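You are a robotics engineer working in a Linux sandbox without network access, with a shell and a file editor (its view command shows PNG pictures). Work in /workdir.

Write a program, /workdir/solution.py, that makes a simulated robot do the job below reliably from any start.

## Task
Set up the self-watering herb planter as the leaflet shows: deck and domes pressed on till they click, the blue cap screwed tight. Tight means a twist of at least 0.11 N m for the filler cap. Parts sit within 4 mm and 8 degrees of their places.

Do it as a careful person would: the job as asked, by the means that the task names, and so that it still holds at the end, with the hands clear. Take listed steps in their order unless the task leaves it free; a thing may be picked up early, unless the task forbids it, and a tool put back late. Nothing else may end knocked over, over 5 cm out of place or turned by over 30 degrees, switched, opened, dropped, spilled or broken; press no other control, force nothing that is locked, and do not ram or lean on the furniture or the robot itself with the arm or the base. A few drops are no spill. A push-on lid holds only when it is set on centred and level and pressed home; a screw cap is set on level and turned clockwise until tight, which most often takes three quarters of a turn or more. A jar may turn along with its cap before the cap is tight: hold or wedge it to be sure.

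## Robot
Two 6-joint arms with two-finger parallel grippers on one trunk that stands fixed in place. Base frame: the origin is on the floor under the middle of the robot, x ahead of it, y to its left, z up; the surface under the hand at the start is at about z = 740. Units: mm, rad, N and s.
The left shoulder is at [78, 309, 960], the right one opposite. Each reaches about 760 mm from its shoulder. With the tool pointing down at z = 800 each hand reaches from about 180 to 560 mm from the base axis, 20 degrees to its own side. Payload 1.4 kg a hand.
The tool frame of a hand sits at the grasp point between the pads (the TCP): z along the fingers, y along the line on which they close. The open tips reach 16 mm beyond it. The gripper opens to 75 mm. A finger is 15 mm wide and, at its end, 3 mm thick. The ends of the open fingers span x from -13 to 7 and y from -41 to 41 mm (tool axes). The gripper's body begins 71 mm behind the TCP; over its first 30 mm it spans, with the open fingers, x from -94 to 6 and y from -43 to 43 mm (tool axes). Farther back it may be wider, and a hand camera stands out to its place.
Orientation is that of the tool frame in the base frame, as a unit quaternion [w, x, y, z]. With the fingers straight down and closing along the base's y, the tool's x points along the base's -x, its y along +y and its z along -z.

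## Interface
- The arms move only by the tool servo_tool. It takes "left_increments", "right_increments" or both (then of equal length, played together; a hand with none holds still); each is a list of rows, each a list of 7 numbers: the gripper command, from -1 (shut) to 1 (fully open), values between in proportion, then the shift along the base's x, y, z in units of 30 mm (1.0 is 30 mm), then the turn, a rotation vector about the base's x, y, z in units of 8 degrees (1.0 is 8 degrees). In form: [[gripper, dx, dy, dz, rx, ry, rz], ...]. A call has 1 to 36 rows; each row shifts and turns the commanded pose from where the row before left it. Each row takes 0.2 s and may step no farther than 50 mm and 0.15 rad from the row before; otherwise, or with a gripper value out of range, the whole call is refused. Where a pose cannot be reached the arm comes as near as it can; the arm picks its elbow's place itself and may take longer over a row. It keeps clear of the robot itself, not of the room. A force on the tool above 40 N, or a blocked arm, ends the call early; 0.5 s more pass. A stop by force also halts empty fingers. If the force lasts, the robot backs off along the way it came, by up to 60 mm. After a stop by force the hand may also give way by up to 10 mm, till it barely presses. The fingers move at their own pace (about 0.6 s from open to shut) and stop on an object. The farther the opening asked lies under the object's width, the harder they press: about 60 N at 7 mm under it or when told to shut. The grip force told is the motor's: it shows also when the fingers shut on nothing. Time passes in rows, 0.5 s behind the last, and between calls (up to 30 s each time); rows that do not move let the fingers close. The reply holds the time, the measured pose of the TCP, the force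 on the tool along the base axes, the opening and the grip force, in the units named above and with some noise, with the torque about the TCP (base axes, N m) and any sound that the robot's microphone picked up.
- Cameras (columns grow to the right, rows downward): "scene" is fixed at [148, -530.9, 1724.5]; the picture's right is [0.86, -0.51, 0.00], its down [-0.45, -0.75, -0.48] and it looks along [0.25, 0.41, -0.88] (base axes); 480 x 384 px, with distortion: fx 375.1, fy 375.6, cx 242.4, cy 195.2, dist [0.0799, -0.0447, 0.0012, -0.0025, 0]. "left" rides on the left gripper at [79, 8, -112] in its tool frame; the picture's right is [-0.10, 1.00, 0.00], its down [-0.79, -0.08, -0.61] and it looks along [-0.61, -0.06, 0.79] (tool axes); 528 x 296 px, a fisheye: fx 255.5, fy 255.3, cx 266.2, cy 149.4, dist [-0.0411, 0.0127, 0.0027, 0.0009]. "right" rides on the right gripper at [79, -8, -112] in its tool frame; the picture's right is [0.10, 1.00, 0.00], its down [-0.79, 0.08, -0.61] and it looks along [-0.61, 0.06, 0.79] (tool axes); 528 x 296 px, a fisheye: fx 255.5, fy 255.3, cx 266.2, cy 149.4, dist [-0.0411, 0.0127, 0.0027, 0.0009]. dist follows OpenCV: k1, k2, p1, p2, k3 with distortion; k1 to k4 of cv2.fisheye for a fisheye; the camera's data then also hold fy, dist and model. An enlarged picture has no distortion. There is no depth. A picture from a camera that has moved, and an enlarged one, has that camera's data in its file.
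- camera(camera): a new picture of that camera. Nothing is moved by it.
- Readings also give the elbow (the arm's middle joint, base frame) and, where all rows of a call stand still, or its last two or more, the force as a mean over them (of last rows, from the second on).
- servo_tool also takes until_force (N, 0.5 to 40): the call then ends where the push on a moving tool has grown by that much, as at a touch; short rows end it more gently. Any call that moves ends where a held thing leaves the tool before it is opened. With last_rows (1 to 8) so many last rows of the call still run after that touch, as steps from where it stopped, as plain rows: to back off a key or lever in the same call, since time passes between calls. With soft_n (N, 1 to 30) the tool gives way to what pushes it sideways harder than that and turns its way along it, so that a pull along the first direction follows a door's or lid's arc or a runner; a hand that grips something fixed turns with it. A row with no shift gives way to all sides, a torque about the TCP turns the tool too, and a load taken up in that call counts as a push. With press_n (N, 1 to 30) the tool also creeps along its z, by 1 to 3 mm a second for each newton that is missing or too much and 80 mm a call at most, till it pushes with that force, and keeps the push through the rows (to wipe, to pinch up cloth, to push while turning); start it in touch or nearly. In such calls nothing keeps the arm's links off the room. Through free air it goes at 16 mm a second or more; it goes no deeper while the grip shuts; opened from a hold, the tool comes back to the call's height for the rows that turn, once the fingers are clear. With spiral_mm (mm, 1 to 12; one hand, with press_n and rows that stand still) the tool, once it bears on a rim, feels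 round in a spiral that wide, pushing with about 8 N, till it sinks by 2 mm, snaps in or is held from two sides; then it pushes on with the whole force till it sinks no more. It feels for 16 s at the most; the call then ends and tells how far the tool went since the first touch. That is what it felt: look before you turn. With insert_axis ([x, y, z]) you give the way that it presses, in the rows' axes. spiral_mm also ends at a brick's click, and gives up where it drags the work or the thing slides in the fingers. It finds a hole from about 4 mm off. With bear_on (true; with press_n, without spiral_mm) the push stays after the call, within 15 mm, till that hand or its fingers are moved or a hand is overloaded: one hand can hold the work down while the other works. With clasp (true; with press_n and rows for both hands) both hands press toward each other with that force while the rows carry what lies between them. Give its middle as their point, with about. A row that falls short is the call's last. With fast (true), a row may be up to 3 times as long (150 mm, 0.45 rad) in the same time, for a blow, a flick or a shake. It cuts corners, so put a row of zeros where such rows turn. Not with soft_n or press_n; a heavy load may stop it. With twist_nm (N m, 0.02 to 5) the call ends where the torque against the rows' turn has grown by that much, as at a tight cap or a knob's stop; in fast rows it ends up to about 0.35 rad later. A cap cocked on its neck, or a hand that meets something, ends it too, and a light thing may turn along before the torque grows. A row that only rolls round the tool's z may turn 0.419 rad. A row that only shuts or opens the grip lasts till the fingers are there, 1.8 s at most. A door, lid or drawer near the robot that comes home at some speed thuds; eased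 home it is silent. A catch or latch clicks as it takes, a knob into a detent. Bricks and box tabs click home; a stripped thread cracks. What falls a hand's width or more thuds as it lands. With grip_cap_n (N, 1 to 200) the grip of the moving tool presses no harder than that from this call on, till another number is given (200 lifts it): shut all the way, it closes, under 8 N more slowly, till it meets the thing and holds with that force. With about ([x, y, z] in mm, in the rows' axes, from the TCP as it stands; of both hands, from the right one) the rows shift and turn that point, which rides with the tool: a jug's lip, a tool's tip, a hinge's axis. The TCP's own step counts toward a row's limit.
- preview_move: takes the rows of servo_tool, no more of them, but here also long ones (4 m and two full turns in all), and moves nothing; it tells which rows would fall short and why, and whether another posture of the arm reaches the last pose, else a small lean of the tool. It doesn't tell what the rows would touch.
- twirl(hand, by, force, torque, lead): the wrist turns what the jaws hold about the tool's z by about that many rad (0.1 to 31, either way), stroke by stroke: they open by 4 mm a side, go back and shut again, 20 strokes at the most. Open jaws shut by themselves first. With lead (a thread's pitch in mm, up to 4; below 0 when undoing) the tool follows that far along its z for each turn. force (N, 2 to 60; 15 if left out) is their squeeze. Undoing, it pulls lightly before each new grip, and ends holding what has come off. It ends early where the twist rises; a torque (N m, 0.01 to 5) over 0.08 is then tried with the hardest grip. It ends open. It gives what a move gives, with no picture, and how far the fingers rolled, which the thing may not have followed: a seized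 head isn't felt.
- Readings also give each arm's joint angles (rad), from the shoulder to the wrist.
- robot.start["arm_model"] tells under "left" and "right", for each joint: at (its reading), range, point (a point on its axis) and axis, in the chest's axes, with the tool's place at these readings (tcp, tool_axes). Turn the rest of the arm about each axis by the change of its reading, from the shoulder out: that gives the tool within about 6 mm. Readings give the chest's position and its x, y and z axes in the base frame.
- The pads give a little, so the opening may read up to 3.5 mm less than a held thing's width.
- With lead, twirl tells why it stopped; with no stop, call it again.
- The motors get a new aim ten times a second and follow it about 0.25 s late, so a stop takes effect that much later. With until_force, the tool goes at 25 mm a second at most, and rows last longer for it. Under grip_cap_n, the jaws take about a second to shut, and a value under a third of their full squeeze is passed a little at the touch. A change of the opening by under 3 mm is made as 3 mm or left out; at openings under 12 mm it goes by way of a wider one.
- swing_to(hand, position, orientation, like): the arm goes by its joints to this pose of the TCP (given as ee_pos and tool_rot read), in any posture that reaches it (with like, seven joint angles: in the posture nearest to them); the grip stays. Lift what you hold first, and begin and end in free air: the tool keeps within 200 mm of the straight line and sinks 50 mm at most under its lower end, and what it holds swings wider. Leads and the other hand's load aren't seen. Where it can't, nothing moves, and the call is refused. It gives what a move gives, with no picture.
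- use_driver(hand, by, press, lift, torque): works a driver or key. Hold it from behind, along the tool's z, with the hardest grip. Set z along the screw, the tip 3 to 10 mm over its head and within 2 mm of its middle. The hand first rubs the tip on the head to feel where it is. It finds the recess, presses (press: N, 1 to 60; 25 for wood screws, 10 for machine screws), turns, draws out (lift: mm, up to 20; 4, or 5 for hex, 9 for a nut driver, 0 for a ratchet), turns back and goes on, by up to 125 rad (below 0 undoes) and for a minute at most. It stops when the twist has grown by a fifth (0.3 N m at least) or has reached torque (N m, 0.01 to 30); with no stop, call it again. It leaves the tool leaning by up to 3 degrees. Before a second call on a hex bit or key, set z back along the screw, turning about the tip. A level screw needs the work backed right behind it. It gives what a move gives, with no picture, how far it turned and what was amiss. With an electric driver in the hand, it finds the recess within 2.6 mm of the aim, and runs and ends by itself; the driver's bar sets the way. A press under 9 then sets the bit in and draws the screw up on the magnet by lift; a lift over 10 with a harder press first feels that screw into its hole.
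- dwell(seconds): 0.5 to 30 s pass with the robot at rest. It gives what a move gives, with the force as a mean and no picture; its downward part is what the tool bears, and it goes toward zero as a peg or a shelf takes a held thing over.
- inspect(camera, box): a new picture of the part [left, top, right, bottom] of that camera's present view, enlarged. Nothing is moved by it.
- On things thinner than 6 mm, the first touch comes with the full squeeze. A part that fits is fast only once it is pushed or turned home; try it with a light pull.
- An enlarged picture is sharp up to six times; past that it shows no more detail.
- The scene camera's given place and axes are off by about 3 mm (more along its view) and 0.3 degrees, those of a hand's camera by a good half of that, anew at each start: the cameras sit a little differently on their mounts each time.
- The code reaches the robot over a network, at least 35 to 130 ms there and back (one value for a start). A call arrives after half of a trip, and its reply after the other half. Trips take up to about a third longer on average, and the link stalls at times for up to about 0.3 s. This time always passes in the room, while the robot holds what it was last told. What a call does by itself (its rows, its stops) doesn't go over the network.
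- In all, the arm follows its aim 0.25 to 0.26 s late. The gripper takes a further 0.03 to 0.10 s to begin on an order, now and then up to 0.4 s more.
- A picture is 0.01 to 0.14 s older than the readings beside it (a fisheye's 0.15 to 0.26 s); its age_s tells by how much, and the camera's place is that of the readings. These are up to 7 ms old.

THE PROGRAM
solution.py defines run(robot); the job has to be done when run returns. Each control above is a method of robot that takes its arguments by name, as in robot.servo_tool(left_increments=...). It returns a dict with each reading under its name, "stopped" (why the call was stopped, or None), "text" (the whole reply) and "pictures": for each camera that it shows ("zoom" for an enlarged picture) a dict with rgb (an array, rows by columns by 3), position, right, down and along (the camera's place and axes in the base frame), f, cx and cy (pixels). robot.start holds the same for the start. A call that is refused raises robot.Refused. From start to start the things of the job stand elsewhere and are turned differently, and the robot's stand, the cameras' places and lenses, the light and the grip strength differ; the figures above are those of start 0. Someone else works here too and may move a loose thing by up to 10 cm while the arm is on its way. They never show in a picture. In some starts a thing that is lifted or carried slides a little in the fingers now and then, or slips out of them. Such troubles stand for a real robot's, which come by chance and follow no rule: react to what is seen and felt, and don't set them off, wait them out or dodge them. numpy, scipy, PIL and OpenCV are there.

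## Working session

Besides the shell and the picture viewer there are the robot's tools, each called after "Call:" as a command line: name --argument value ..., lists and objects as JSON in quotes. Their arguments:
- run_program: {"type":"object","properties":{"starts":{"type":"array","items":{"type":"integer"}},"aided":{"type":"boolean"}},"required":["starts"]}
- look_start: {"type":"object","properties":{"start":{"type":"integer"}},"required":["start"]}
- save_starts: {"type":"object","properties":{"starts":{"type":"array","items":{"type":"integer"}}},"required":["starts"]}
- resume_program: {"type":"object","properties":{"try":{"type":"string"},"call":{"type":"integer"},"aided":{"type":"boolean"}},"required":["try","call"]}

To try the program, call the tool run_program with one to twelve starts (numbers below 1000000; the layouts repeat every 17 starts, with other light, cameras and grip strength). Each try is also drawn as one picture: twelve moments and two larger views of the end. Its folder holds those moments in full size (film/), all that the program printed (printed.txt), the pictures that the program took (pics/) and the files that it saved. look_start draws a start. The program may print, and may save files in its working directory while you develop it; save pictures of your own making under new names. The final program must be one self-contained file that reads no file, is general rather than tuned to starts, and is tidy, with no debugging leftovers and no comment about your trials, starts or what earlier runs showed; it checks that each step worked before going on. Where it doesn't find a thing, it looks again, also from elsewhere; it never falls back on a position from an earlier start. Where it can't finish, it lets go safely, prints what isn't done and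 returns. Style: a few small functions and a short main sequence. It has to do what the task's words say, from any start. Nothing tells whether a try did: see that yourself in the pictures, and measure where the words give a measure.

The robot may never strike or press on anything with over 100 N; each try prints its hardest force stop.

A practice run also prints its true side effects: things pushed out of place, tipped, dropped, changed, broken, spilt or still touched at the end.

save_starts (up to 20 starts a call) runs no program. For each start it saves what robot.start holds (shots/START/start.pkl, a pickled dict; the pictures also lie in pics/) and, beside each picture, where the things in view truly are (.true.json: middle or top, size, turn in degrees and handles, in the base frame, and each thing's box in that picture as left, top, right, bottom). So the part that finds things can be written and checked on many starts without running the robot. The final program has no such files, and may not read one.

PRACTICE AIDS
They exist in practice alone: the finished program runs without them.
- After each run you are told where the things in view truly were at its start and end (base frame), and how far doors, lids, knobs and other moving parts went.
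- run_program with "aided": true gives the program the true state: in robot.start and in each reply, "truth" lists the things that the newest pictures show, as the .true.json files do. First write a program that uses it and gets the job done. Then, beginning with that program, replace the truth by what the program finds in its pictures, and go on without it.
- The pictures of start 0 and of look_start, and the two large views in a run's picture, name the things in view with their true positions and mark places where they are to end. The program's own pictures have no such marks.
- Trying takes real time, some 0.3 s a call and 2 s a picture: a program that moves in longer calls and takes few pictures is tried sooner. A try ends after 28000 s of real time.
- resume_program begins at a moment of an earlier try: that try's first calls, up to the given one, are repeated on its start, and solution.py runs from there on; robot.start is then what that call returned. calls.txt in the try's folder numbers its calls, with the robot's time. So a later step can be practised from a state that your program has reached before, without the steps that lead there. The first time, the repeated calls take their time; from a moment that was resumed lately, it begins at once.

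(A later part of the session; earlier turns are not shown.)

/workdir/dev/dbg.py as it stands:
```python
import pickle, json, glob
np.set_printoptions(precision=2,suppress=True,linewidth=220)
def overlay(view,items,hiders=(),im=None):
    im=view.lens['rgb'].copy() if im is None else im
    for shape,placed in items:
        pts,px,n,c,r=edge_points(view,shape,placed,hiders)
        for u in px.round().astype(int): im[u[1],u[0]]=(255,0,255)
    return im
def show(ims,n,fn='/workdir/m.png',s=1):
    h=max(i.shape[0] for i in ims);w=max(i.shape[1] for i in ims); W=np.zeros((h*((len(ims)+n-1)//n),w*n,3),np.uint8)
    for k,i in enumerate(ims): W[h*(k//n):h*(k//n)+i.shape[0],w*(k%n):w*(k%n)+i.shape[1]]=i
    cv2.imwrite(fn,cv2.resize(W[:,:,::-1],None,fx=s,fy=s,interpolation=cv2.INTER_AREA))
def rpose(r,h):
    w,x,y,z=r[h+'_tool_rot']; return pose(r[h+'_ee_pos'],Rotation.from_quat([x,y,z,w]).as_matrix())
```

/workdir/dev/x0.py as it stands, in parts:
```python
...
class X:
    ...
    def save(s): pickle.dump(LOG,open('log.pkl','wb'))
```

```bash
cd /workdir; cat src/h_bench.py src/i_handle.py
```

```text
# ---------------------------------------------------------------- the bench

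COUNTS = {"wick": 3, "float": 1, "cup": 3, "pellet": 3, "dome": 3, "cap": 1, **dict.fromkeys(MARKERS, 1)}
# Places to look from and to wait at, as Arm.around takes them.
LOOKOUTS = ((35, 330, 990, 0, 10), (40, 340, 940, 0, -22), (35, 440, 900, 0, 0), (28, 510, 910, 45, 25),
            (48, 510, 915, -45, 30), (40, 430, 900, -15, 42), (60, 430, 920, -65, 5), (10, 420, 900, 60, 10),
            (-5, 490, 920, 0, 22), (-5, 330, 930, 0, 0), (-5, 340, 930, 0, -25), (-35, 400, 930, 0, 10))
PARKED = (-35, 290, 1000)
ROUGHLY, NEARLY = (15, 15, 6, 0.03, 0.03, 0.2), (4, 4, 3, 0.015, 0.015, 0.05)


def levelled(frame, height):
    return pose((*frame[:2, 3], height), yaw=yaw_of(frame))


class Bench:
    """The arms and all that is known of the table."""

    def __init__(self, robot):
        self.robot, self.sounds = robot, []
        self.arms = [Arm(robot, side, self.sounds) for side in HANDS]
        self.things = [Thing("room", pose((0, 0, TABLE)))]
        self.trough = self.deck = self.wood = self.active = self.deck_home = None
        self.views, self.chance = [], np.random.default_rng(0)

    def loose(self, kind):
        return [thing for thing in self.things if thing.kind == kind and not thing.fitted]

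    def fitted(self, kind):
        return [thing for thing in self.things if thing.kind == kind and thing.fitted]

    def held(self, arm):
        return [thing for thing in self.things if thing.on is arm]

    def blocks(self, *but):
        return blocks_of([thing for thing in self.things if thing.on not in self.arms and thing not in but])

    def travel(self, arm, goal):
        """Takes a hand through free air to a pose; the other one first gets out of the way."""
        if self.active not in (arm, None):
            self.park(self.active)
        self.active = arm
        balls = np.vstack([hand_balls(round(max(arm.opening, arm.opening_asked)))]
                          + [part_balls(thing.kind, thing.local) for thing in self.held(arm)])
        for _ in range(3):
            if arm.follow(*way_to(arm, goal, balls, self.blocks())):
                return
        raise Trouble(f"the {arm.side} arm was stopped on its way")

    def park(self, arm):
        self.travel(arm, arm.around(*PARKED))
        self.active = None

    def look(self, arm, at=None):
        """A picture from a hand's camera, enlarged around some points if any are given."""
        if at is None:
            view = View(self.robot.camera(camera=arm.side)["pictures"][arm.side], self.wood)
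            self.wood = view.wood
        else:
            pixels = project(arm.lens, apply(inv(arm.camera), at))
            half = np.clip(np.ptp(pixels, axis=0).max() / 2 + 14, 45, 140)
            size = np.array(arm.lens["rgb"].shape[1::-1])
            middle = np.clip((pixels.min(0) + pixels.max(0)) / 2, half, size - half)
            box = np.r_[middle - half, middle + half].round().astype(int).tolist()
            view = View(self.robot.inspect(camera=arm.side, box=box)["pictures"]["zoom"], self.wood, True)
        view.camera, view.hiders = arm.camera, own_fingers(arm.mount, arm.opening)
        return view

    def look_at(self, arm, thing, *more):
        """A picture that is enlarged around a part and some more points, unless the part is large."""
        shape = SHAPES[thing.kind]
        return self.look(arm, np.vstack([apply(thing.place, shape.points), *more]) if shape.radius < 100 else None)

    def sight(self, views, thing, doubt, span=10.0, slide=0.0, least=0.5):
        """Corrects a thing's pose by pictures from one place; tells whether it was there."""
        camera, is_planter = views[0].camera, thing is self.trough and self.deck.on is thing
        hiders = views[0].hiders + [
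            (solid, inv(camera) @ other.place) for other in self.things
            if other.kind in SHAPES and other is not thing and not (is_planter and other is self.deck)
            and norm(other.place[:3, 3] - thing.place[:3, 3]) < SHAPES[other.kind].radius + SHAPES[thing.kind].radius + 110
            for solid in SHAPES[other.kind].covers]
        shape = SHAPES["planter" if is_planter else thing.kind]
        guess = inv(camera) @ thing.place
        seen, share, _ = best_fit(views, shape, [guess], doubt, hiders, span, slide)
        trace("sighted", views, "planter" if is_planter else thing.kind, guess, seen, share, hiders, doubt, span, slide)  # DEV
        if share > least:
            thing.place = camera @ seen
        return share > least

    def look_round(self, scatter):
        """Looks at the table from many places with each hand, never twice from quite the same."""
        looks = []
        for arm in self.arms:
            arm.opening_asked = OPEN
            for lookout in LOOKOUTS:
                goal = arm.around(*(lookout + scatter * self.chance.uniform((-8, -25, 0, -15, -8), (8, 0, 40, 15, 8))))
                if np.isfinite(arm.solve(goal)).all():
                    self.travel(arm, goal)
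                    looks.append((arm, arm.reading - arm.slack, self.look(arm)))
                    trace("view", arm.side, arm.reading, arm.slack, arm.seen_mount, looks[-1][2].lens)  # DEV
        return looks

    def survey(self):
        """Finds trough, deck and leaflet, and on the way learns how far the arms' readings are off."""
        looks = []
        for arm in self.arms:
            self.park(arm)
        for attempt in range(3):
            looks += self.look_round(attempt)
            for arm in self.arms:
                arm.seen_mount = find_mount([view for by, _, view in looks if by is arm], arm.seen_mount)
            places = find_oblongs(self.arms, looks)
            if len(places) == 2:
                break
        else:
            raise Trouble("trough or deck is nowhere to be seen")
        for arm, joints, view in looks:
            view.camera = arm.forward(joints + arm.offsets) @ arm.mount
        self.views = [view for _, _, view in looks]
        self.trough, self.deck = Thing("trough", places["trough"]), Thing("deck", places["deck"])
        self.deck_home = places["deck"]
        self.things += [self.trough, self.deck, Thing("leaflet", find_leaflet(self.views))]
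        self.take_stock()
        self.things += [Thing("rack", pose(-RACK_Z * UP), marker) for kind in MARKERS for marker in self.loose(kind)]

    def take_stock(self):
        """Lists the loose parts that the latest pictures show."""
        free = table_top(self.views) & (clearances(at_height(GRID, 1), blocks_of(
            [thing for thing in self.things if thing.kind in ("trough", "deck", "leaflet")])).min(-1) > 3)
        self.things = [thing for thing in self.things if thing.kind not in COUNTS or thing.fitted]
        found = [(score, kind, place) for kind in COUNTS
                 for place, score in peaks(sum(evidence(view, kind) for view in self.views) * free, 2 * BULK[kind][3] + 8)]
        for score, kind, place in sorted(found, key=lambda item: -item[0]):
            taken = any(norm(thing.place[:2, 3] - place) < BULK[thing.kind][2] + BULK[kind][2]
                        for thing in self.things if thing.kind in COUNTS)
            if not taken and sum(thing.kind == kind for thing in self.things) < COUNTS[kind]:
                self.things.append(Thing(kind, pose((*place, TABLE))))
                trace("stock", kind, place, score)  # DEV
        markers = [thing for kind in MARKERS for thing in self.loose(kind)]
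        row = max((a.place[:2, 3] - b.place[:2, 3] for a in markers for b in markers), key=lambda way: -way[1], default=None)
        for marker in markers:
            marker.place = pose(marker.place[:3, 3] + UP * RACK_Z, yaw=np.arctan2(row[1], row[0]) if row.any() else -np.pi / 2)
            marker.mouth = 14.0

    def search(self):
        self.views = [view for _, _, view in self.look_round(1)]
        self.take_stock()


# ---------------------------------------------------------------- taking and putting

SQUEEZE = {"deck": 200, **dict.fromkeys(MARKERS, 50)}
DECK_WEIGHT = 1.6
# How far above its seat a part that is caught loosely at first begins to fit closely.
SNUG = {"deck": 7.0, "dome": 12.0}
HELD, SLID = (0.7, 0.7, 1.5, 0.02, 0.02, 0.015), (5, 5, 9, 0.15, 0.15, 0.05)
# Where to aim, try by try: outward and sideways from the middle of a hole.
AIMS = ((-1, 0), (-4, 0), (-1.5, 2.5), (-1.5, -2.5), (2, 0), (-5.5, 0), (0, 0), (-3, 0))


def spot_part(bench, arm, thing):
    """Finds a part that should be before the hand; tells whether it is where it was thought to be."""
    expected, view = thing.place, bench.look(arm)
    if thing.on is not None:
        bench.sight([view], thing.root, ROUGHLY, 14, 30)
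    found = bench.sight([view], thing, ROUGHLY, 12, 35)
    if not found and thing.kind in BULK:
        near = norm(GRID - expected[:2, 3], axis=-1) < 130
        for place, _ in peaks(evidence(view, thing.kind) * near, 20)[:3]:
            thing.place = pose((*place, expected[2, 3]), yaw=yaw_of(expected))
            others = [other for other in bench.loose(thing.kind) if other is not thing]
            if all(norm(other.place[:2, 3] - place) > 18 for other in others) and bench.sight([view], thing, ROUGHLY, 10):
                found = True
                break
    if not found:
        trace("say", "lost", thing.kind, expected[:3, 3])  # DEV
        thing.place = expected
        bench.search()
        return False
    if norm(thing.place[:2, 3] - expected[:2, 3]) > 18:
        trace("say", "moved", thing.kind, expected[:3, 3], thing.place[:3, 3])  # DEV
        thing.place = levelled(thing.place, expected[2, 3])
        return False
    bench.sight([bench.look_at(arm, thing)], thing, NEARLY, 4)
    trace("say", "spot", thing.kind, gap(expected, thing.place) * (1, 1, 1, 57, 57, 57))  # DEV
    return True


def close_on(bench, thing, grasp, force):
    """Brings the open fingers round a part that is just before them and shuts them; tells whether they hold it."""
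    arm = grasp.arm
    for attempt in range(3):
        bench.sight([bench.look_at(arm, thing)], thing, NEARLY, 6, 12)
        goal = thing.place @ grasp.hold
        miss = (inv(arm.place) @ goal)[:3, 3]
        trace("say", "  at", attempt, miss)  # DEV
        if abs(miss[2]) < 2.7 and norm(miss[:2]) < 5 or attempt == 2:
            break
        arm.glide(grasp.backed(goal, 0.25), goal, speed=8)
    if norm(miss[:2]) > 1.2:
        arm.trim(arm.place, goal, arm.place[:3, 2])
    arm.grip(0, force)
    trace("say", "  grip", arm.opening, arm.reply[arm.side + "_gripper_force"], (inv(arm.place) @ goal)[:3, 3])  # DEV
    return -4.5 < arm.opening - grasp.width < 2


def approach(bench, thing, grasp):
    """Brings the open fingers to a part; tells whether it was where it was thought to be."""
    arm = grasp.arm
    arm.opening_asked = min(grasp.width + 20, OPEN)
    bench.travel(arm, grasp.backed(raised(thing.place @ grasp.hold, thing.mouth)))
    if not spot_part(bench, arm, thing):
        return False
    arm.glide(grasp.backed(thing.place @ grasp.hold, 0.35), thing.place @ grasp.hold)
    return True


def take(bench, thing, grasp):
    """Picks up a part; tells whether that worked."""
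    arm = grasp.arm
    if not approach(bench, thing, grasp):
        return False
    if not close_on(bench, thing, grasp, SQUEEZE.get(thing.kind, 20)):
        let_go(grasp)
        return False
    for other in bench.things:
        if other.on is thing:
            other.hand_to(thing.on)
    thing.hand_to(arm)
    thing.local[1, 3] -= (thing.local @ grasp.hold)[1, 3]
    arm.burden = DECK_WEIGHT * (thing is bench.deck)
    arm.glide(raised(arm.place, thing.mouth + LIFT), free=False)
    return True


def let_go(grasp):
    arm = grasp.arm
    arm.burden = 0.0
    arm.relax()
    arm.grip(max(arm.opening, grasp.width) + 9)
    arm.glide(grasp.backed(arm.place, 0.3), grasp.backed(arm.place))


def see_both(bench, thing, spot, first=False):
    """Looks at the held part and at what it is to go onto."""
    arm = thing.on
    if arm.opening < 2:
        raise Dropped
    wide = bench.look(arm)
    close = [] if thing.kind == "deck" else [bench.look_at(arm, thing, raised(spot.place, spot.mouth)[:3, 3])]
    if not bench.sight(close or [wide], thing, HELD, 4, least=0.7):
        if not bench.sight(close or [wide], thing, SLID, 12, 25):
            trace("say", "  held not seen")  # DEV
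    if spot.on is not None:
        if first:
            spot.root.place = levelled(spot.root.place, TABLE)
            bench.sight([wide], spot.root, ROUGHLY, 14, 35)
        if not bench.sight([wide] + close, spot.root, NEARLY, 6):
            trace("say", "  base not seen")  # DEV
        if spot.on is not spot.root and not first:
            bench.sight(close, spot.on, (1.5, 1.5, 1, 0.01, 0.01, 0.01), 3)


def offset(spot, thing):
    """Where a thing is from a spot, in the room's axes."""
    return thing.place[:3, 3] - spot.place[:3, 3]


def over(spot, thing, height):
    """The tool's pose that has the held thing so high over a spot."""
    return raised(spot.place, height) @ inv(thing.local)


def slip_in(bench, thing, spot, aim):
    """One try at putting the held part into or onto what takes it; tells whether it got to its seat."""
    arm, snug = thing.on, min(SNUG.get(thing.kind, 99), spot.mouth)
    height = spot.mouth if offset(spot, thing)[2] > snug + 8 else snug
    arm.glide(over(spot, thing, height + 12), over(spot, thing, height + 6), speed=9)
    see_both(bench, thing, spot)
    tell("over", spot, thing)  # DEV
    if height > snug:
        arm.trim(thing.place, spot.place, UP)
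        arm.glide(over(spot, thing, snug + 5), speed=5, free=False)
        see_both(bench, thing, spot)
        tell("near", spot, thing)  # DEV
    sideways = arm.place[:3, 1] * (1, 1, 0)
    arm.dip(thing.place, pose(np.cross(sideways, UP) * aim[0] + sideways * aim[1] + UP * snug) @ spot.place, 8.5, 2.2)
    tell("in", spot, thing)  # DEV
    if snug > 8 and offset(spot, thing)[2] < snug - 4:
        arm.glide(raised(arm.place, -1 - max(offset(spot, thing)[2], 0)), speed=5, push=2.0)
        tell("down", spot, thing)  # DEV
    if thing.kind in ("deck", "dome", "cap", *MARKERS):
        arm.relax()
        see_both(bench, thing, spot)
        tell("seen", spot, thing)  # DEV
    miss = offset(spot, thing)
    return miss[2] < np.clip(0.4 * snug, 3.2, 6) and norm(miss[:2]) < 6.5


def stands_on(bench, arm, thing, spot):
    """Looks whether a part that was let go is on its spot; if not, notes where it is instead."""
    view = bench.look_at(arm, thing)
    seen = bench.sight([view], thing, NEARLY, 6, 12, least=0.65) or bench.sight([view], thing, SLID, 14, 40, least=0.65)
    sight = spot.place[:3, 3] - view.camera[:3, 3]
    miss = offset(spot, thing)
    tell("left" if seen else "unseen", spot, thing)  # DEV
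    if seen and (norm(np.cross(miss, sight)) > 5.5 * norm(sight) or norm(miss) > 11 or lean(spot.place, thing.place) > 0.13):
        return False
    thing.local = spot.local
    return True


def put(bench, thing, grasp, spot):
    """Sets the held part down on a spot, or into it; tells whether it is there."""
    arm = grasp.arm
    bench.travel(arm, grasp.backed(over(spot, thing, spot.mouth), 0.8))
    see_both(bench, thing, spot, True)
    trace("say", "  held", gap(inv(grasp.hold), thing.local) * (1, 1, 1, 57, 57, 57))  # DEV
    if not spot.mouth:
        arm.glide(over(spot, thing, 14), over(spot, thing, 4), speed=9)
        arm.dip(thing.place, spot.place, 3)
        tell("down", spot, thing)  # DEV
    elif not any(slip_in(bench, thing, spot, aim) for aim in AIMS):
        trace("say", "  NOT IN")  # DEV
    if arm.opening < 2:
        raise Dropped
    seat = Thing(thing.kind, raised(spot.local, -spot.fall), spot.on)
    thing.on, thing.local, thing.mouth = spot.on, seat.local, spot.mouth
    let_go(grasp)
    return stands_on(bench, arm, thing, seat)


def bring(bench, kind, goal):
    """Brings a part of that kind to its goal, setting it down on the way where one grasp will not do."""
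    thing = None
    for _ in range(6):
        if thing not in bench.things:
            if not bench.loose(kind):
                raise Trouble("gone")  # DEV
                bench.search()
                continue
            thing = min(bench.loose(kind), key=lambda other: norm(other.place[:2, 3] - goal.place[:2, 3]))
        grasp, spot = next_move(bench.arms, thing, goal, rests_for(bench, thing), bench.blocks(thing))
        trace("say", "==", kind, thing.place[:3, 3], grasp.arm.side, round(np.degrees(grasp.tilt)), grasp.width, "to", spot.place[:3, 3], TR[-1][2])  # DEV
        try:
            if take(bench, thing, grasp) and put(bench, thing, grasp, spot) and spot is goal:
                return thing
        except Dropped:
            trace("say", "DROPPED")  # DEV
            grasp.arm.burden = 0.0
            if thing is bench.deck: raise Trouble("deck dropped")  # DEV
            bench.things.remove(thing)
            bench.search()
    raise Trouble(f"the {kind} would not go to its place")


def rests_for(bench, thing):
    """Where a part may be set down for a new grasp."""
    kind, home = thing.kind, bench.deck_home
    if kind == "deck":
        spots = [Thing(kind, pose((x, y, 0)) @ home @ pose(yaw=rad(angle + end)))
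                 for x in (0, 25) for y in (0, 40) for angle in (-24, -12, 0, 12, 24) for end in (0, 180)]
    elif kind in MARKERS:
        spots = [Thing(kind, pose((x, SLOT_Y, TOP)), bench.trough, 14.0) for x in CUP_X]
    elif bench.deck.fitted:
        spots = [Thing(kind, home @ pose((x, y, 0))) for x in (-120, -60, 0, 60, 120) for y in (-30, 30)]
    else:
        spots = [Thing(kind, pose((x, y, DECK_TOP)), bench.deck)
                 for x, y in ((-65, -22), (5, -22), (75, -15), (78, 30), (-65, 38), (-133, 30), (-133, -25))]
    others = blocks_of([other for other in bench.things if other is not thing and other.kind != "room"
                        and (other.kind not in ("trough", "deck") or kind == "deck")])
    return [spot for spot in spots if room_for(spot.place[None], part_balls(kind), others).min() > 8]


# ---------------------------------------------------------------- pressing and screwing

SLANT = 0.18
TIGHT = 0.2


def snapped(bench):
    return bench.sounds[-1:] == ["snap"]


def press(bench, position, rise, forces):
    """Pushes with the shut fingers on a place of the planter, ever harder, till it clicks; tells whether it did.

    The push leans outward, which is easier on the arm; it aims at a point that lies rise under the place."""
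    button = Thing("button", pose(np.add(position, (0, 0, 6))), bench.trough)
    grasps = all_grasps(bench.arms, "button")
    costs, turns = best_turns(grasps, button, bench.blocks(), False)
    k = (costs + [3 * abs(grasp.tilt - 0.25) for grasp in grasps]).argmin()
    grasp, arm, button.local = grasps[k], grasps[k].arm, button.local @ turns[k] @ pose((-0.7 * SLANT * rise, 0, 0))
    trace("say", "== press", position, arm.side, round(np.degrees(grasp.tilt)), costs[k])  # DEV
    arm.opening_asked = 0
    bench.travel(arm, grasp.backed(button.place @ grasp.hold, 0.6))
    for force in forces:
        bench.sight([bench.look(arm)], bench.trough, ROUGHLY, 14, 35)
        arm.glide(button.place @ grasp.hold, speed=9)
        arm.dip(arm.place @ inv(grasp.hold), raised(button.place, -6), 4)
        trace("say", "  touch", (inv(button.place) @ arm.place @ inv(grasp.hold))[:3, 3])  # DEV
        arm.bear(force * (SLANT * button.place[:3, 0] - UP))
        trace("say", "  bear", force, (inv(button.place) @ arm.place @ inv(grasp.hold))[:3, 3])  # DEV
        arm.glide(grasp.backed(arm.place, 0.6), free=False)
        if snapped(bench):
            break
    return snapped(bench)


def widest_sweep(bench, cap):
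    """The grasp that turns the cap farthest with ease, the cap's turn to begin at, and how far it goes."""
    options, turns, blocks = [], spins("cap"), bench.blocks(cap)
    for grasp in all_grasps(bench.arms, "cap"):
        costs = grasp.strain(cap.place @ turns, 0, 20, blocks)
        for steps in (4, 6, 8, 10):
            worst = np.max([np.roll(costs, k) for k in range(steps + 1)], axis=0)
            options.append((worst.min() + 8 / steps, len(options), grasp, turns[worst.argmin()], rad(10 * steps)))
    trace("say", "== screw", cap.place[:3, 3], min(options)[2].arm.side, round(np.degrees(min(options)[2].tilt)), f"{min(options)[0]:.1f}/{np.degrees(min(options)[4]):.0f}/{min(options)[2].short}")  # DEV
    return min(options)[2:]


def tighten(bench, cap):
    """Turns the cap clockwise, stroke by stroke, till the twist twice in a row stops the hand; tells whether it did."""
    grasp, start, sweep = widest_sweep(bench, cap)
    arm, stops = grasp.arm, 0
    cap.local = cap.local @ start
    approach(bench, cap, grasp)
    for stroke in range(10):
        close_on(bench, cap, grasp, 12)
        begin, held = levelled(cap.place, cap.place[2, 3]), inv(cap.place) @ arm.place
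        held[:3, :3] = grasp.hold[:3, :3]
        path = arm.solve(begin @ spin(2, -np.linspace(0, sweep, 21)[1:]) @ held)
        arm.burden = -2.0
        free = arm.follow(path[~np.isnan(path).any(1)], 23.0, free=False, twist_nm=TIGHT)
        turned = -gap(begin @ held, arm.place)[5]
        stroke_log(bench, arm, cap, path, turned, free)  # DEV
        stops = 0 if free else stops + 1
        arm.burden = 0.0
        arm.relax()
        arm.grip(grasp.width + 20)
        if stops > 1 and turned < 0.4:
            break
        arm.glide(*(begin @ spin(2, -np.linspace(turned, 0, 8)) @ grasp.hold), speed=35)
        bench.sight([bench.look(arm)], bench.trough, ROUGHLY, 8)
    arm.glide(grasp.backed(arm.place, 0.3), grasp.backed(arm.place))
    return stops > 1
```

```bash
cd /workdir; cat src/z_main.py dev/trace.py dev/an.py dev/lg.py dev/sim.py; cat /tmp/simall.sh /tmp/ed.py; cat res.sh
```

```text
# ---------------------------------------------------------------- the job

def fit(bench, kind, position, mouth, on=None, fall=0.0):
    thing = bring(bench, kind, Thing(kind, pose(position), on or bench.trough, mouth, fall))
    thing.fitted = True
    return thing


def click_on(bench, kind, position, mouth, on, top, forces):
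    """Sets a part on and presses it till it clicks; sets it on anew if it will not."""
    for _ in range(2):
        bench.sounds.clear()
        thing = fit(bench, kind, position, mouth, on)
        if snapped(bench) or press(bench, apply(inv(bench.trough.place) @ thing.place, (0, 0, top)), top, forces):
            return
        thing.fitted = False
    raise Trouble(f"the {kind} would not click")


def set_wicks(bench):
    for x in CUP_X:
        fit(bench, "wick", (x, CUP_Y, FLOOR), 14)


def set_float(bench):
    fit(bench, "float", (*FLOAT_XY, FLOOR), 22)


def set_deck(bench):
    click_on(bench, "deck", (0, 0, DECK_Z), 22, bench.trough, DECK_TOP, (20, 26, 32))


def set_cups(bench):
    for x in CUP_X:
        fit(bench, "cup", (x, CUP_Y, TOP - 28), 28)


def set_pellets(bench):
    for cup in bench.fitted("cup"):
        fit(bench, "pellet", (0, 0, 16), 27, cup, 11)


def set_domes(bench):
    for cup in bench.fitted("cup"):
        click_on(bench, "dome", (0, 0, 31), 21, cup, 45, (16, 21, 26))


def set_markers(bench):
    rack = bench.loose(MARKERS[0])[0].place[:3, 3]
    for kind, x in sorted(zip(MARKERS, CUP_X), key=lambda slot: -norm(apply(bench.trough.place, (slot[1], 0, 0)) - rack)):
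        fit(bench, kind, (x, SLOT_Y, TOP), 14)


def set_cap(bench):
    if not tighten(bench, fit(bench, "cap", (*NECK_XY, TOP + 6.5), 5.5)):
        raise Trouble("the cap would not get tight")


STEPS = {"finding the parts": Bench.survey, "wicks": set_wicks, "float": set_float, "deck": set_deck, "cups": set_cups,
         "pellets": set_pellets, "domes": set_domes, "markers": set_markers, "cap": set_cap}


def run(robot):
    bench, to_do = Bench(robot), list(STEPS)
    bench, to_do = resumed(robot, bench, to_do)  # DEV
    try:
        while to_do:
            snap(bench, to_do)  # DEV
            guarded(STEPS[to_do[0]], bench)  # DEV
            if 0: STEPS[to_do[0]](bench)
            to_do.pop(0)
        bench.park(bench.active)
    except Trouble as trouble:
        print(f"Not done: {', '.join(to_do)} ({trouble}).")
    finally:  # DEV
        dump()  # DEV
import pickle, time as _t
np.set_printoptions(precision=1,suppress=True,linewidth=220)
TR=[]; PICS=[]; LOG=[]
def plog(*a): LOG.append(' '.join(map(str,a)))
def trace(tag,*a):
    if tag=='sent':
        arm=a[0]; x=[l for l in arm.reply['text'].split('\n') if not l.startswith(('left_','right_','chest','time','right joints','left joints','stops so far'))]
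        if x: plog('   >',arm.side,' | '.join(x)[:260],*(['M',np.array(arm.reply[arm.side+'_moment'])*100] if 'twist' in arm.reply['text'] else []))
        TR.append((tag,arm.side,arm.reply['time'],arm.reading.copy(),arm.reply.get('truth')))
    elif tag=='follow':
        arm,path,way,free=a; TR.append((tag,arm.side,path,way,free,arm.joints,arm.bias.copy(),arm.friction.copy()))
    elif tag=='sighted':
        views,kind,guess,seen,share,hiders,doubt,span,slide=a
        names={id(so):(k,i) for k,sh in SHAPES.items() for i,so in enumerate(sh.covers)}; names.update({id(so):('f',i) for i,so in enumerate(FINGER_PIECES+[PALM])})
        for v in views:
            if not hasattr(v,'n'): v.n=len(PICS); PICS.append((dict(v.lens,rgb=cv2.imencode('.png',v.lens['rgb'])[1]),v.wood,v.camera))
        TR.append((tag,[v.n for v in views],kind,guess,seen,share,[(names[id(so)],f) for so,f in hiders],doubt,span,slide))
        plog(f'      ~{views[0].n} {kind} {share:.2f}',gap(np.eye(4),inv(guess)@seen)*(1,1,1,57,57,57))
    else: TR.append((tag,*a))
    if tag=='way' and a[0]<-1: plog('   way',round(float(a[0]),1))
    if tag=='stock': plog('   stock',a[0],a[1],round(float(a[2]),1))
    if tag=='say': plog(*[np.round(x,2) if isinstance(x,(float,np.floating)) else x for x in a])
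class Counting:
    def __init__(s,r,n=0): s.r=r; s.n=n; s.start=r.start; s.Refused=r.Refused; s.t=r.start['time']
    def __getattr__(s,k):
        f=getattr(s.r,k)
        def g(**a):
            s.n+=1; x=f(**a); s.t=x.get('time',s.t); return x
        return g
def resumed(robot,bench,to_do):
    n=0
    if 'STATE' in globals():
        import base64,zlib; st=pickle.loads(zlib.decompress(base64.b64decode(STATE))); n=st['n']; to_do=[k for k in STEPS if k in st['to_do'] or k not in st['all']]; bench=unfreeze(st,bench)
    if 'STOP' in globals(): to_do=to_do[:to_do.index(STOP)+1]
    bench.robot=Counting(robot,n)
    for a in bench.arms: a.robot=bench.robot
    return bench,to_do
def unfreeze(st,bench):
    for a,d in zip(bench.arms,st['arms']): a.__dict__.update(d)
    T=[Thing(d['kind'],d['local']) for d in st['things']]; A=T+bench.arms
    for t,d in zip(T,st['things']): t.__dict__.update(d); t.on=None if d['on'] is None else A[d['on']]
    bench.things=T; bench.__dict__.update(st['plain'])
    for k,i in st['refs'].items(): setattr(bench,k,A[i])
    return bench
def snap(bench,to_do):
    A=bench.things+bench.arms; ix=lambda o:None if o is None else [i for i,x in enumerate(A) if x is o][0]
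    st=dict(n=bench.robot.n,to_do=list(STEPS)[list(STEPS).index(to_do[0]):],all=list(STEPS),arms=[{k:v for k,v in a.__dict__.items() if k not in('robot','lens','reply','sounds')} for a in bench.arms],things=[dict(t.__dict__,on=ix(t.on)) for t in bench.things],
        refs={k:ix(v) for k,v in bench.__dict__.items() if isinstance(v,(Thing,Arm))},plain={k:v for k,v in bench.__dict__.items() if isinstance(v,(np.ndarray,float,int))})
    pickle.dump(st,open(f"snap_{to_do[0].split()[0]}.pkl",'wb')); plog('#####',to_do[0],'call',bench.robot.n,'t',round(bench.robot.t),'cpu',round(_t.process_time())); dump(False)
def dump(all=True):
    open('log.txt','w').write('\n'.join(LOG)+'\n')
    if all: dump_()
def dump_(): pickle.dump(TR,open('trace.pkl','wb')); pickle.dump(PICS,open('pics.pkl','wb'))

def tell(word,spot,thing):
    arm=thing.on if isinstance(thing.on,Arm) else None; o=offset(spot,thing); R=spot.place[:3,:3]
    if thing.kind=='deck' or thing.kind in MARKERS: R=R@turn(UP*np.pi/2)
    trace('say','  '+word,R.T@o,np.degrees(lean(spot.place,thing.place)))
def stroke_log(bench,arm,cap,path,turned,free):
    r=arm.reply; miss=path[-1]-arm.joints; rate=(path[-1]-path[-2]); rate=rate/norm(gap(arm.forward(path[-2]),arm.forward(path[-1]))[3:])
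    plog('  stroke',round(np.degrees(turned)),free,'vw %.2f'%((STIFFNESS*miss)@rate) if free else '','miss',miss*1000 if free else '','cap',np.round(cap.local[2,3]-TOP,1),'lean %.1f'%np.degrees(lean(cap.place,np.eye(4))),'trough',bench.trough.place[:2,3],'%.1f'%np.degrees(yaw_of(bench.trough.place)))
def guarded(step,bench):
    try: step(bench)
    except Trouble as t:
        print('TROUBLE',step.__name__,t); plog('TROUBLE',step.__name__,t)
        if step.__name__ in('survey','set_deck') or any(bench.held(a) for a in bench.arms): raise
# anomalies only; usage: an.py run starts...
import sys,subprocess,re
for s in sys.argv[2:]:
    L=subprocess.run(['python','/workdir/dev/lg.py',sys.argv[1],s],capture_output=True,text=True).stdout.split('\n'); print('---',s); st=[]
    for l in L:
        if l.startswith('   '):
            m=re.match(r'\s+(-?\d+) (\w+).*?(?:miss \[.* (\S+?) *\])? cap (\S+)',l); st.append(f"{m[1]}{'' if m[2]=='True' else '!'}/{m[3] and round(float(m[3]))}/{m[4]}"+''.join(re.findall(r' [<{].*?[>}]',l))); continue
        if st: print('  strokes',' '.join(st)); st=[]
        l=l.replace(' <heard: snap>',' SNAP').replace('stopped in row','row').replace('(hand): the ','')
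        l=re.sub(r' ~\d+cu\.\d+(?= S)','',l)
        if l.startswith('press') and l.count(' b')==1 and '<' not in l and 'SNAP' in l and '{' not in l: continue
        if l.count(' I(')>1 or l.count(' a(')>2 or any(x in l for x in('{','<','U#','press','screw')) or (l and ' L#' not in l):
            l=re.sub(r' ~\d+\w\w\.\d+ ~(\d+\w\w\.\d+) \{held not seen\}',r' ?\1',l)
            print(l if len(l)<330 else l[:230]+' … '+l[-95:])
    if st: print('  strokes',' '.join(st))
# compact log; usage: lg.py run start from to
import sys,re
L=open(f'/workdir/runs/{sys.argv[1]}_start{sys.argv[2]}/log.txt').read().split('\n'); on=len(sys.argv)<4; o=n=''
def nums(s): return ','.join('%.0f'%float(x) for x in re.findall(r'-?\d+\.?\d*',s)).replace('-0','0')
for l in L:
    if l.startswith('#####'):
        if len(sys.argv)>3 and l[6:].startswith(sys.argv[3]): on=True
        if len(sys.argv)>4 and l[6:].startswith(sys.argv[4]): break
    if not on or l.startswith(('   stock','#####')): continue
    m=re.match(r'\s+~(\d+) (\w+) (\S+)',l)
    if m:
        n=m[1]
        if float(m[3])<.6: o+=f' ~{m[1]}{m[2][:2]}{m[3][1:]}'
        continue
    if l.startswith('=='):
        print(o); m=re.match(r'== (\w+) (\[.*?\]|\(.*?\)) (\w+) (\S+) (\S+)(?: to (\[.*?\]) (\S+))?',l); o=f'{m[1]}@{nums(m[2])} {m[3][0].upper()}{m[4]}'+(f' w{m[5]} >{nums(m[6])} c{m[7]}' if m[6] else ''); continue
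    w=l.split()
    if not w or w[0]=='spot': continue
    if w[0] in('over','near','down','seen','left','touch','in','rub','unseen'): o+=f' {w[0][0].upper()}{"#"+n if w[0] in ("left","unseen") else ""}({nums(l[l.index("["):])})'
    elif w[0]=='at': o+=f' a({nums(l[l.index("["):])})'
    elif w[0]=='grip': o+=f' g{w[1]}'
    elif w[0]=='held' and '[' in l: o+=f' h#{n}({nums(l[l.index("["):])})'
    elif w[0]=='bear': o+=f' b{w[1]}'
    elif w[0]=='stroke': o+='\n   '+' '.join(w[1:])
    elif w[0]=='>': o+=' <'+l[5:].replace('left ','').replace('right ','')[:48]+'>'
    else: o+=' {'+l.strip()[:60]+'}'
print(o)
# smoke test with an ideal arm and no vision; usage: sim.py layouts...
exec(open('/workdir/dev/off.py').read()); exec(open('/workdir/src/z_main.py').read())
import time,os,traceback; os.chdir('/tmp')
class Fake:
    class Refused(Exception): pass
    def __init__(s): s.start=FR.start; s.t=0; s.arms={}; s.calls=0
    def servo_tool(s,**k):
        side='left' if 'left_increments' in k else 'right'; a=s.arms[side]; rows=k[side+'_increments']; s.t+=.2*len(rows)+.6; s.calls+=1
        assert 1<=len(rows)<=36 and np.isfinite(rows).all()
        for r in rows:
            a.T=pose(a.T[:3,3]+np.array(r[1:4])*30,turn(np.array(r[4:])*rad(8))@a.T[:3,:3]); c=solve_joints(a.base,a.T)
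            if np.isnan(c).any() or (c<LOW-.1).any() or (c>HIGH+.1).any(): plog('   !! command out of reach',c)
            else: a.q=np.clip(a.q,c-FRICTION,c+FRICTION)
        return s.reply(side,rows[-1][0])
    def reply(s,side,g):
        a=s.arms[side]; q=a.q*(a.inward,1,1,1,a.inward,a.inward)+(0,0,0,0,np.pi/2,0)
        return {side+'_joint angles':np.insert(q,2,0),side+'_ee_pos':a.as_read(a.q)[:3,3],side+'_opening':max((g+1)*37.5,s.width),side+'_gripper_force':0,side+'_ft_force':0,side+'_moment':np.zeros(3),'text':'heard: snap' if s.click else '','stopped':None,'time':s.t}
_take,_bear=close_on,Arm.bear
def close_on(b,t,g,f): R.width=g.width-1; return _take(b,t,g,f)
def bear(a,f): 
    q=a.q; R.click=True; x=_bear(a,f); R.click=False; a.q=q; a.T=a.aim=a.as_read(q); a.reading=q; return x
Arm.bear=bear
class V: pass
_slip=slip_in
def slip_in(*a): _slip(*a); return True
def look(b,arm,at=None): v=V(); v.camera=arm.camera; R.pics+=1; return v
Bench.look=look; Bench.sight=lambda *a,**k:True
def survey(b):
    for a in b.arms: b.park(a)
    T=[Thing(k,p) for k,p in truth(S)]; X=pickle.load(open('/workdir/dev/extra.pkl','rb')).get(S%17,[]) if os.path.exists('/workdir/dev/extra.pkl') else []
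    for k,p in X+[('dome',(330,520)),('dome',(560,470)),('dome',(430,620)),('cap',(620,-300)),('wick',(400,-400)),('cup',(300,400)),('pellet',(450,450))]:
        if sum(t.kind==k for t in T)<COUNTS.get(k,0) and all(norm(t.place[:2,3]-p)>25 for t in T): T.append(Thing(k,pose((*p,TABLE))))
    d={t.kind:t for t in T}; b.trough,b.deck=d['trough'],d['deck']; b.deck_home=b.deck.place
    for m in MARKERS: d[m].mouth=14.; T.append(Thing('rack',pose(-8*UP),d[m]))
    b.things+=T; b.free=np.ones(GRID.shape[:2],bool)
STEPS[list(STEPS)[0]]=survey
for S in map(int,sys.argv[1:]):
    R=Fake(); R.width=0; R.click=False; R.pics=0; LOG.clear(); TR.clear(); t0=time.time()
    _init=Arm.__init__
    def init(a,r,side,so): _init(a,r,side,so); a.T=a.aim; a.q=a.reading; R.arms[side]=a
    Arm.__init__=init
    try: run(R)
    except Exception: traceback.print_exc()
    Arm.__init__=_init
    o=''
    for l in LOG:
        if l.startswith('=='):
            m=re.match(r'== (\w+) .*(left|right) (-?\d+) (\S+)(?: to .* (\S+))?',l); c=float((m[5] or m[4]).split('/')[0]); o+=' '+m[4]*(m[1]=='screw'); o+=f' {m[1][:2]}{m[2][0].upper()}{m[3]}'+(f'({c:.1f})' if c>3 else '')
        if l.startswith(('   way','   !!')): o+=' '+l.strip()[:12]
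    print(S,o,'| t',round(R.t),'calls',R.calls,'pics',R.pics,'cpu',round(time.time()-t0),flush=True)
cd /workdir; export OMP_NUM_THREADS=1; nproc >/dev/null; echo "$@" | tr ' ' '\n' | xargs -P $(nproc) -I{} python dev/sim.py {} 2>&1 | sed 's/  */ /g' | grep -v -e 'TROUBLE set_cap' | sort -n
def sub(f,a,b):
    f='/workdir/'+(f if '/' in f else [x for x in __import__('glob').glob('src/'+f+'*.py',root_dir='/workdir')][0]); s=open(f).read(); assert s.count(a)==1,(f,s.count(a),a); open(f,'w').write(s.replace(a,b))
def cut(f,a,z,b):
    "replace from a up to (not including) z; z None = end"
    f='/workdir/'+(f if '/' in f else [x for x in __import__('glob').glob('src/'+f+'*.py',root_dir='/workdir')][0]); s=open(f).read(); assert s.count(a)==1,(f,s.count(a),a); i=s.index(a); j=len(s) if z is None else s.index(z,i+1); open(f,'w').write(s[:i]+b+s[j:])
#!/bin/sh
# usage: res.sh try step [stop]   (dev build that resumes from a snapshot)
cd /workdir; ./build.sh; python - "$@" <<'P'
import sys,pickle,zlib,base64
b=open(f'runs/{sys.argv[1]}/snap_{sys.argv[2]}.pkl','rb').read()
open('solution.py','a').write(f"STATE={base64.b64encode(zlib.compress(b))!r}\n"+(f"STOP={sys.argv[3]!r}\n" if len(sys.argv)>3 else '')); print('call',pickle.loads(b)['n'])
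P
```

```bash
cd /workdir; cat dev/off.py dev/sh.py; ls runs/016_start46 runs/016_start46/pics | head -30; ls runs/016_start46/pics | wc -l; tail -20 runs/016_start46/log.txt; tail -8 runs/016_start46/calls.txt | cut -c1-300; du -sh runs; df -h . | tail -1
```

```text
import sys,re,ast
for f in sorted(__import__('glob').glob('/workdir/src/[a-y]*.py')): exec(compile(open(f).read(),f,'exec'))
exec(open('/workdir/dev/trace.py').read()); exec(open('/workdir/dev/dbg.py').read())
class FR:
    start=pickle.load(open('/workdir/shots/0/start.pkl','rb'))
KIND={'planter trough':'trough','planter deck':'deck','clay wick':'wick','plant cup':'cup','peat pellet':'pellet','seed dome':'dome','level float':'float','basil marker':'basil','mint marker':'mint','thyme marker':'thyme','filler cap':'cap'}
def truth(s):
    t=json.load(open(f'/workdir/shots/{s%17}/pics/000_scene.true.json'))['things']
    return [(KIND[x['name']],pose((*x['centre'][:2],x['foot_top_z'][0]),yaw=rad(x['yaw']))) for x in t]
def views(run,s):
    arms={h:Arm(FR,h,[]) for h in HANDS}; out=[]; wood=None
    for t in pickle.load(open(f'/workdir/runs/{run}_start{s}/trace.pkl','rb')):
        if t[0]=='view':
            a=arms[t[1]]; a.mount=t[4]; v=View(t[5],wood); wood=v.wood; out.append((a,t[2]-t[3],v))
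    return list(arms.values()),out
S11=(0,19,3,22,7,26,10,28,32)
def caled(s,run='011'):
    arms,L=views(run,s); P,C=pickle.load(open(f'/tmp/cal{s}.pkl','rb'))
    for a,c in zip(arms,C): a.offsets,a.mount,a.true_base=c
    for a,q,v in L: v.camera=a.forward(q+a.offsets)@a.mount; v.hiders=own_fingers(a.mount,OPEN)
    return arms,[v for a,q,v in L],P
def sights(run,s):
    P=pickle.load(open(f'/workdir/runs/{run}_start{s}/pics.pkl','rb')); out=[]; V={}
    def view(n):
        if n not in V:
            l,w,c=P[n]; V[n]=View(dict(l,rgb=cv2.imdecode(l['rgb'],1)),w,True); V[n].camera=c; V[n].n=n
        return V[n]
    class S:
        views=property(lambda self:[view(n) for n in self.ns])
        hiders=property(lambda self:[((FINGER_PIECES+[PALM] if k=='f' else SHAPES[k].covers)[i],f) for (k,i),f in self.h])
    for t in pickle.load(open(f'/workdir/runs/{run}_start{s}/trace.pkl','rb')):
        if t[0]=='sighted':
            o=S(); _,o.ns,o.kind,o.guess,o.seen,o.share,o.h,o.doubt,o.span,o.slide=t; o.n=o.ns[0]; out.append(o)
    return out
# usage: sh.py run start cols size n n n ...
exec(open('/workdir/dev/off.py').read())
run,s,cols,size,*ns=sys.argv[1:]; S=sights(run,s); ims=[]; size=int(size)
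for n in map(int,ns):
    L=[o for o in S if o.n==n]; v=L[0].views[0]; k=size/v.size[1]; im=cv2.resize(v.lens['rgb'],None,fx=k,fy=k,interpolation=cv2.INTER_AREA if k<1 else cv2.INTER_CUBIC)
    for o in {o.kind:o for o in L}.values():
        for u in ((edge_points(v,SHAPES[o.kind],o.seen,o.hiders,7/k)[1]+.5)*k).astype(int): im[u[1],u[0]]=(255,0,255) if o.kind!='wick' else (0,0,255)
    ims.append(im[::-1,::-1])
rows=[np.hstack(ims[i:i+int(cols)]) for i in range(0,len(ims),int(cols))]; show(rows,1)
runs/016_start46:
calls.txt
film
film.png
log.txt
pics
printed.txt
snap_finding.pkl
snap_float.pkl
snap_wicks.pkl
solution.py

runs/016_start46/pics:
000_left.json
000_left.png
000_right.json
000_right.png
000_scene.json
000_scene.png
005_left.json
005_left.png
008_left.json
008_left.png
010_left.json
010_left.png
013_left.json
013_left.png
015_left.json
015_left.png
018_left.json
106
  left [ 1.7  0.8 -0.4] 0.14
== wick [ 576. -352.  740.] right 28 10 to [513.7  44.9 747. ] 1.8
      ~16 wick 0.97 [ 5.7  0.4 -0.6 -0.  -0.3 -0.2]
      ~17 wick 0.97 [-2.5  0.2  2.2 -0.   0.1  0. ]
spot wick [ 3.2 -0.   1.6 -0.1 -0.1 -0.2]
      ~18 wick 0.98 [-1.2 -2.3  0.9 -0.1 -0.2 -0.1]
  at 0 [ 0.8 -2.3 -1.4]
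  grip 8.8 35.1 [-0.3 -0.  -1. ]
      ~19 wick 0.87 [ 0.2  0.2  2.1 -0.1  0.1  0. ]
      ~20 trough 0.81 [ 4.2  3.6  0.6 -0.3 -0.  -0.5]
      ~20 trough 0.86 [-0.1 -0.6  0.9 -0.2 -0.2 -0.2]
  held [-1.7  0.4 -2.7 -0.2 -0.5  0.4]
      ~21 wick 0.87 [ 0.1  0.  -0.1  0.1 -0.1 -0. ]
      ~22 trough 0.84 [-3.8 -3.5 -0.1 -0.  -0.   0.4]
  over [-1.2 -5.5 19.5] 0.33
  in [-0.3 -1.1  3.4] 1.8
  down [-0.7 -0.9 -1. ] 1.82
      ~23 wick 0.99 [ 1.4 -1.8 -0.6 -0.4 -0.   0.1]
  left [ 1.4 -1.8 -0.6] 0.37
##### float call 110 t 213 cpu 19
115 219.8 s inspect
116 222.7 s servo_tool
117 222.7 s inspect
118 225.5 s servo_tool
119 228.0 s servo_tool
120 231.4 s servo_tool
121 231.4 s camera
122 231.5 s inspect
2.6G	runs
/dev/vda        252G  4.0G   78G   5% /
```

```bash
cd /workdir; cat runs/016_start46/printed.txt | head; ls -la runs/016_start46/pics | tail -8; cat runs/016_start46/pics/122*.json | head -c 900; echo; cat dev/dbg.py; python - <<'E'
from PIL import Image
a=Image.open('/workdir/runs/016_start46/pics/121_right.png') if __import__('os').path.exists('/workdir/runs/016_start46/pics/121_right.png') else Image.open('/workdir/runs/016_start46/pics/121_left.png')
import glob
b=Image.open(glob.glob('/workdir/runs/016_start46/pics/122*.png')[0]); print(a.size,b.size)
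m=Image.new('RGB',(528+300,300)); m.paste(a,(0,0)); m.paste(b.resize((300,300)),(528,0)); m.save('/workdir/m.png')
E
```

```text
-rw-r--r-- 1 agent agent    194 Jan  1  1970 141_zoom.json
-rw-r--r-- 1 agent agent 297467 Jan  1  1970 141_zoom.png
-rw-r--r-- 1 agent agent    195 Jan  1  1970 143_zoom.json
-rw-r--r-- 1 agent agent 297752 Jan  1  1970 143_zoom.png
-rw-r--r-- 1 agent agent    273 Jan  1  1970 148_right.json
-rw-r--r-- 1 agent agent 217365 Jan  1  1970 148_right.png
-rw-r--r-- 1 agent agent    197 Jan  1  1970 149_zoom.json
-rw-r--r-- 1 agent agent 319296 Jan  1  1970 149_zoom.png

import pickle, json, glob
np.set_printoptions(precision=2,suppress=True,linewidth=220)
def overlay(view,items,hiders=(),im=None):
    im=view.lens['rgb'].copy() if im is None else im
    for shape,placed in items:
        pts,px,n,c,r=edge_points(view,shape,placed,hiders)
        for u in px.round().astype(int): im[u[1],u[0]]=(255,0,255)
    return im
def show(ims,n,fn='/workdir/m.png',s=1):
    h=max(i.shape[0] for i in ims);w=max(i.shape[1] for i in ims); W=np.zeros((h*((len(ims)+n-1)//n),w*n,3),np.uint8)
    for k,i in enumerate(ims): W[h*(k//n):h*(k//n)+i.shape[0],w*(k%n):w*(k%n)+i.shape[1]]=i
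    cv2.imwrite(fn,cv2.resize(W[:,:,::-1],None,fx=s,fy=s,interpolation=cv2.INTER_AREA))
def rpose(r,h):
    w,x,y,z=r[h+'_tool_rot']; return pose(r[h+'_ee_pos'],Rotation.from_quat([x,y,z,w]).as_matrix())cat: 'runs/016_start46/pics/122*.json': No such file or directory
Traceback (most recent call last):
  File "<stdin>", line 2, in <module>
FileNotFoundError: [Errno 2] No such file or directory: '/workdir/runs/016_start46/pics/121_left.png'
```

View /workdir/m.png

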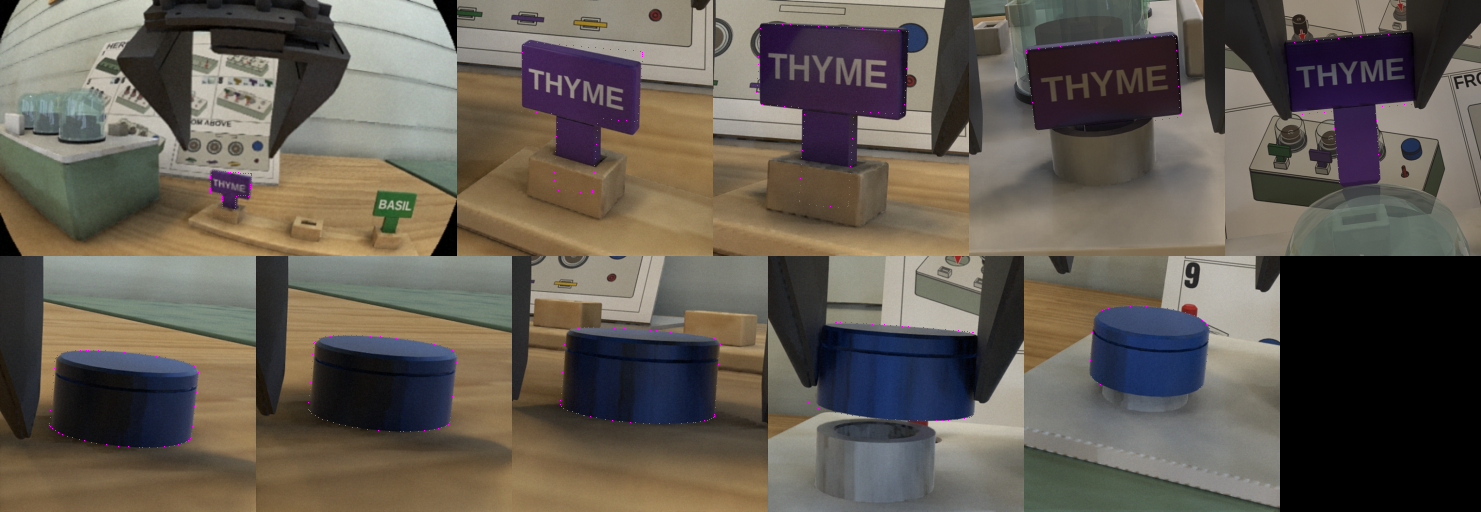

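```bash
cd /workdir; wc runs/016_start46/calls.txt; ls runs/016_start46/pics/*.png | tail -8; tail -30 runs/016_start46/calls.txt | tr '\n' ';'; python - <<'E'
from PIL import Image
import glob
F=sorted(glob.glob('/workdir/runs/016_start46/pics/*.png'))[-6:]
m=Image.new('RGB',(1600,300)); x=0
for f in F:
    a=Image.open(f); a=a.resize((a.width*200//a.height,200)).rotate(180); m.paste(a,(x,0)); x+=a.width
m.crop((0,0,x,200)).save('/workdir/m.png')
E
```

```text
 122  488 2468 runs/016_start46/calls.txt
runs/016_start46/pics/127_zoom.png
runs/016_start46/pics/135_zoom.png
runs/016_start46/pics/137_right.png
runs/016_start46/pics/138_zoom.png
runs/016_start46/pics/141_zoom.png
runs/016_start46/pics/143_zoom.png
runs/016_start46/pics/148_right.png
runs/016_start46/pics/149_zoom.png
93 184.4 s servo_tool;94 184.4 s inspect;95 186.5 s servo_tool;96 188.6 s servo_tool;97 191.2 s servo_tool;98 195.6 s servo_tool;99 195.7 s camera;100 195.7 s inspect;101 198.7 s servo_tool;102 198.8 s camera;103 198.8 s inspect;104 200.9 s servo_tool;105 206.1 s servo_tool;106 208.8 s servo_tool;107 209.6 s servo_tool;108 210.5 s servo_tool;109 213.3 s servo_tool;110 213.3 s inspect;111 216.6 s servo_tool;112 216.6 s camera;113 216.8 s inspect;114 219.8 s servo_tool;115 219.8 s inspect;116 222.7 s servo_tool;117 222.7 s inspect;118 225.5 s servo_tool;119 228.0 s servo_tool;120 231.4 s servo_tool;121 231.4 s camera;122 231.5 s inspect;
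```

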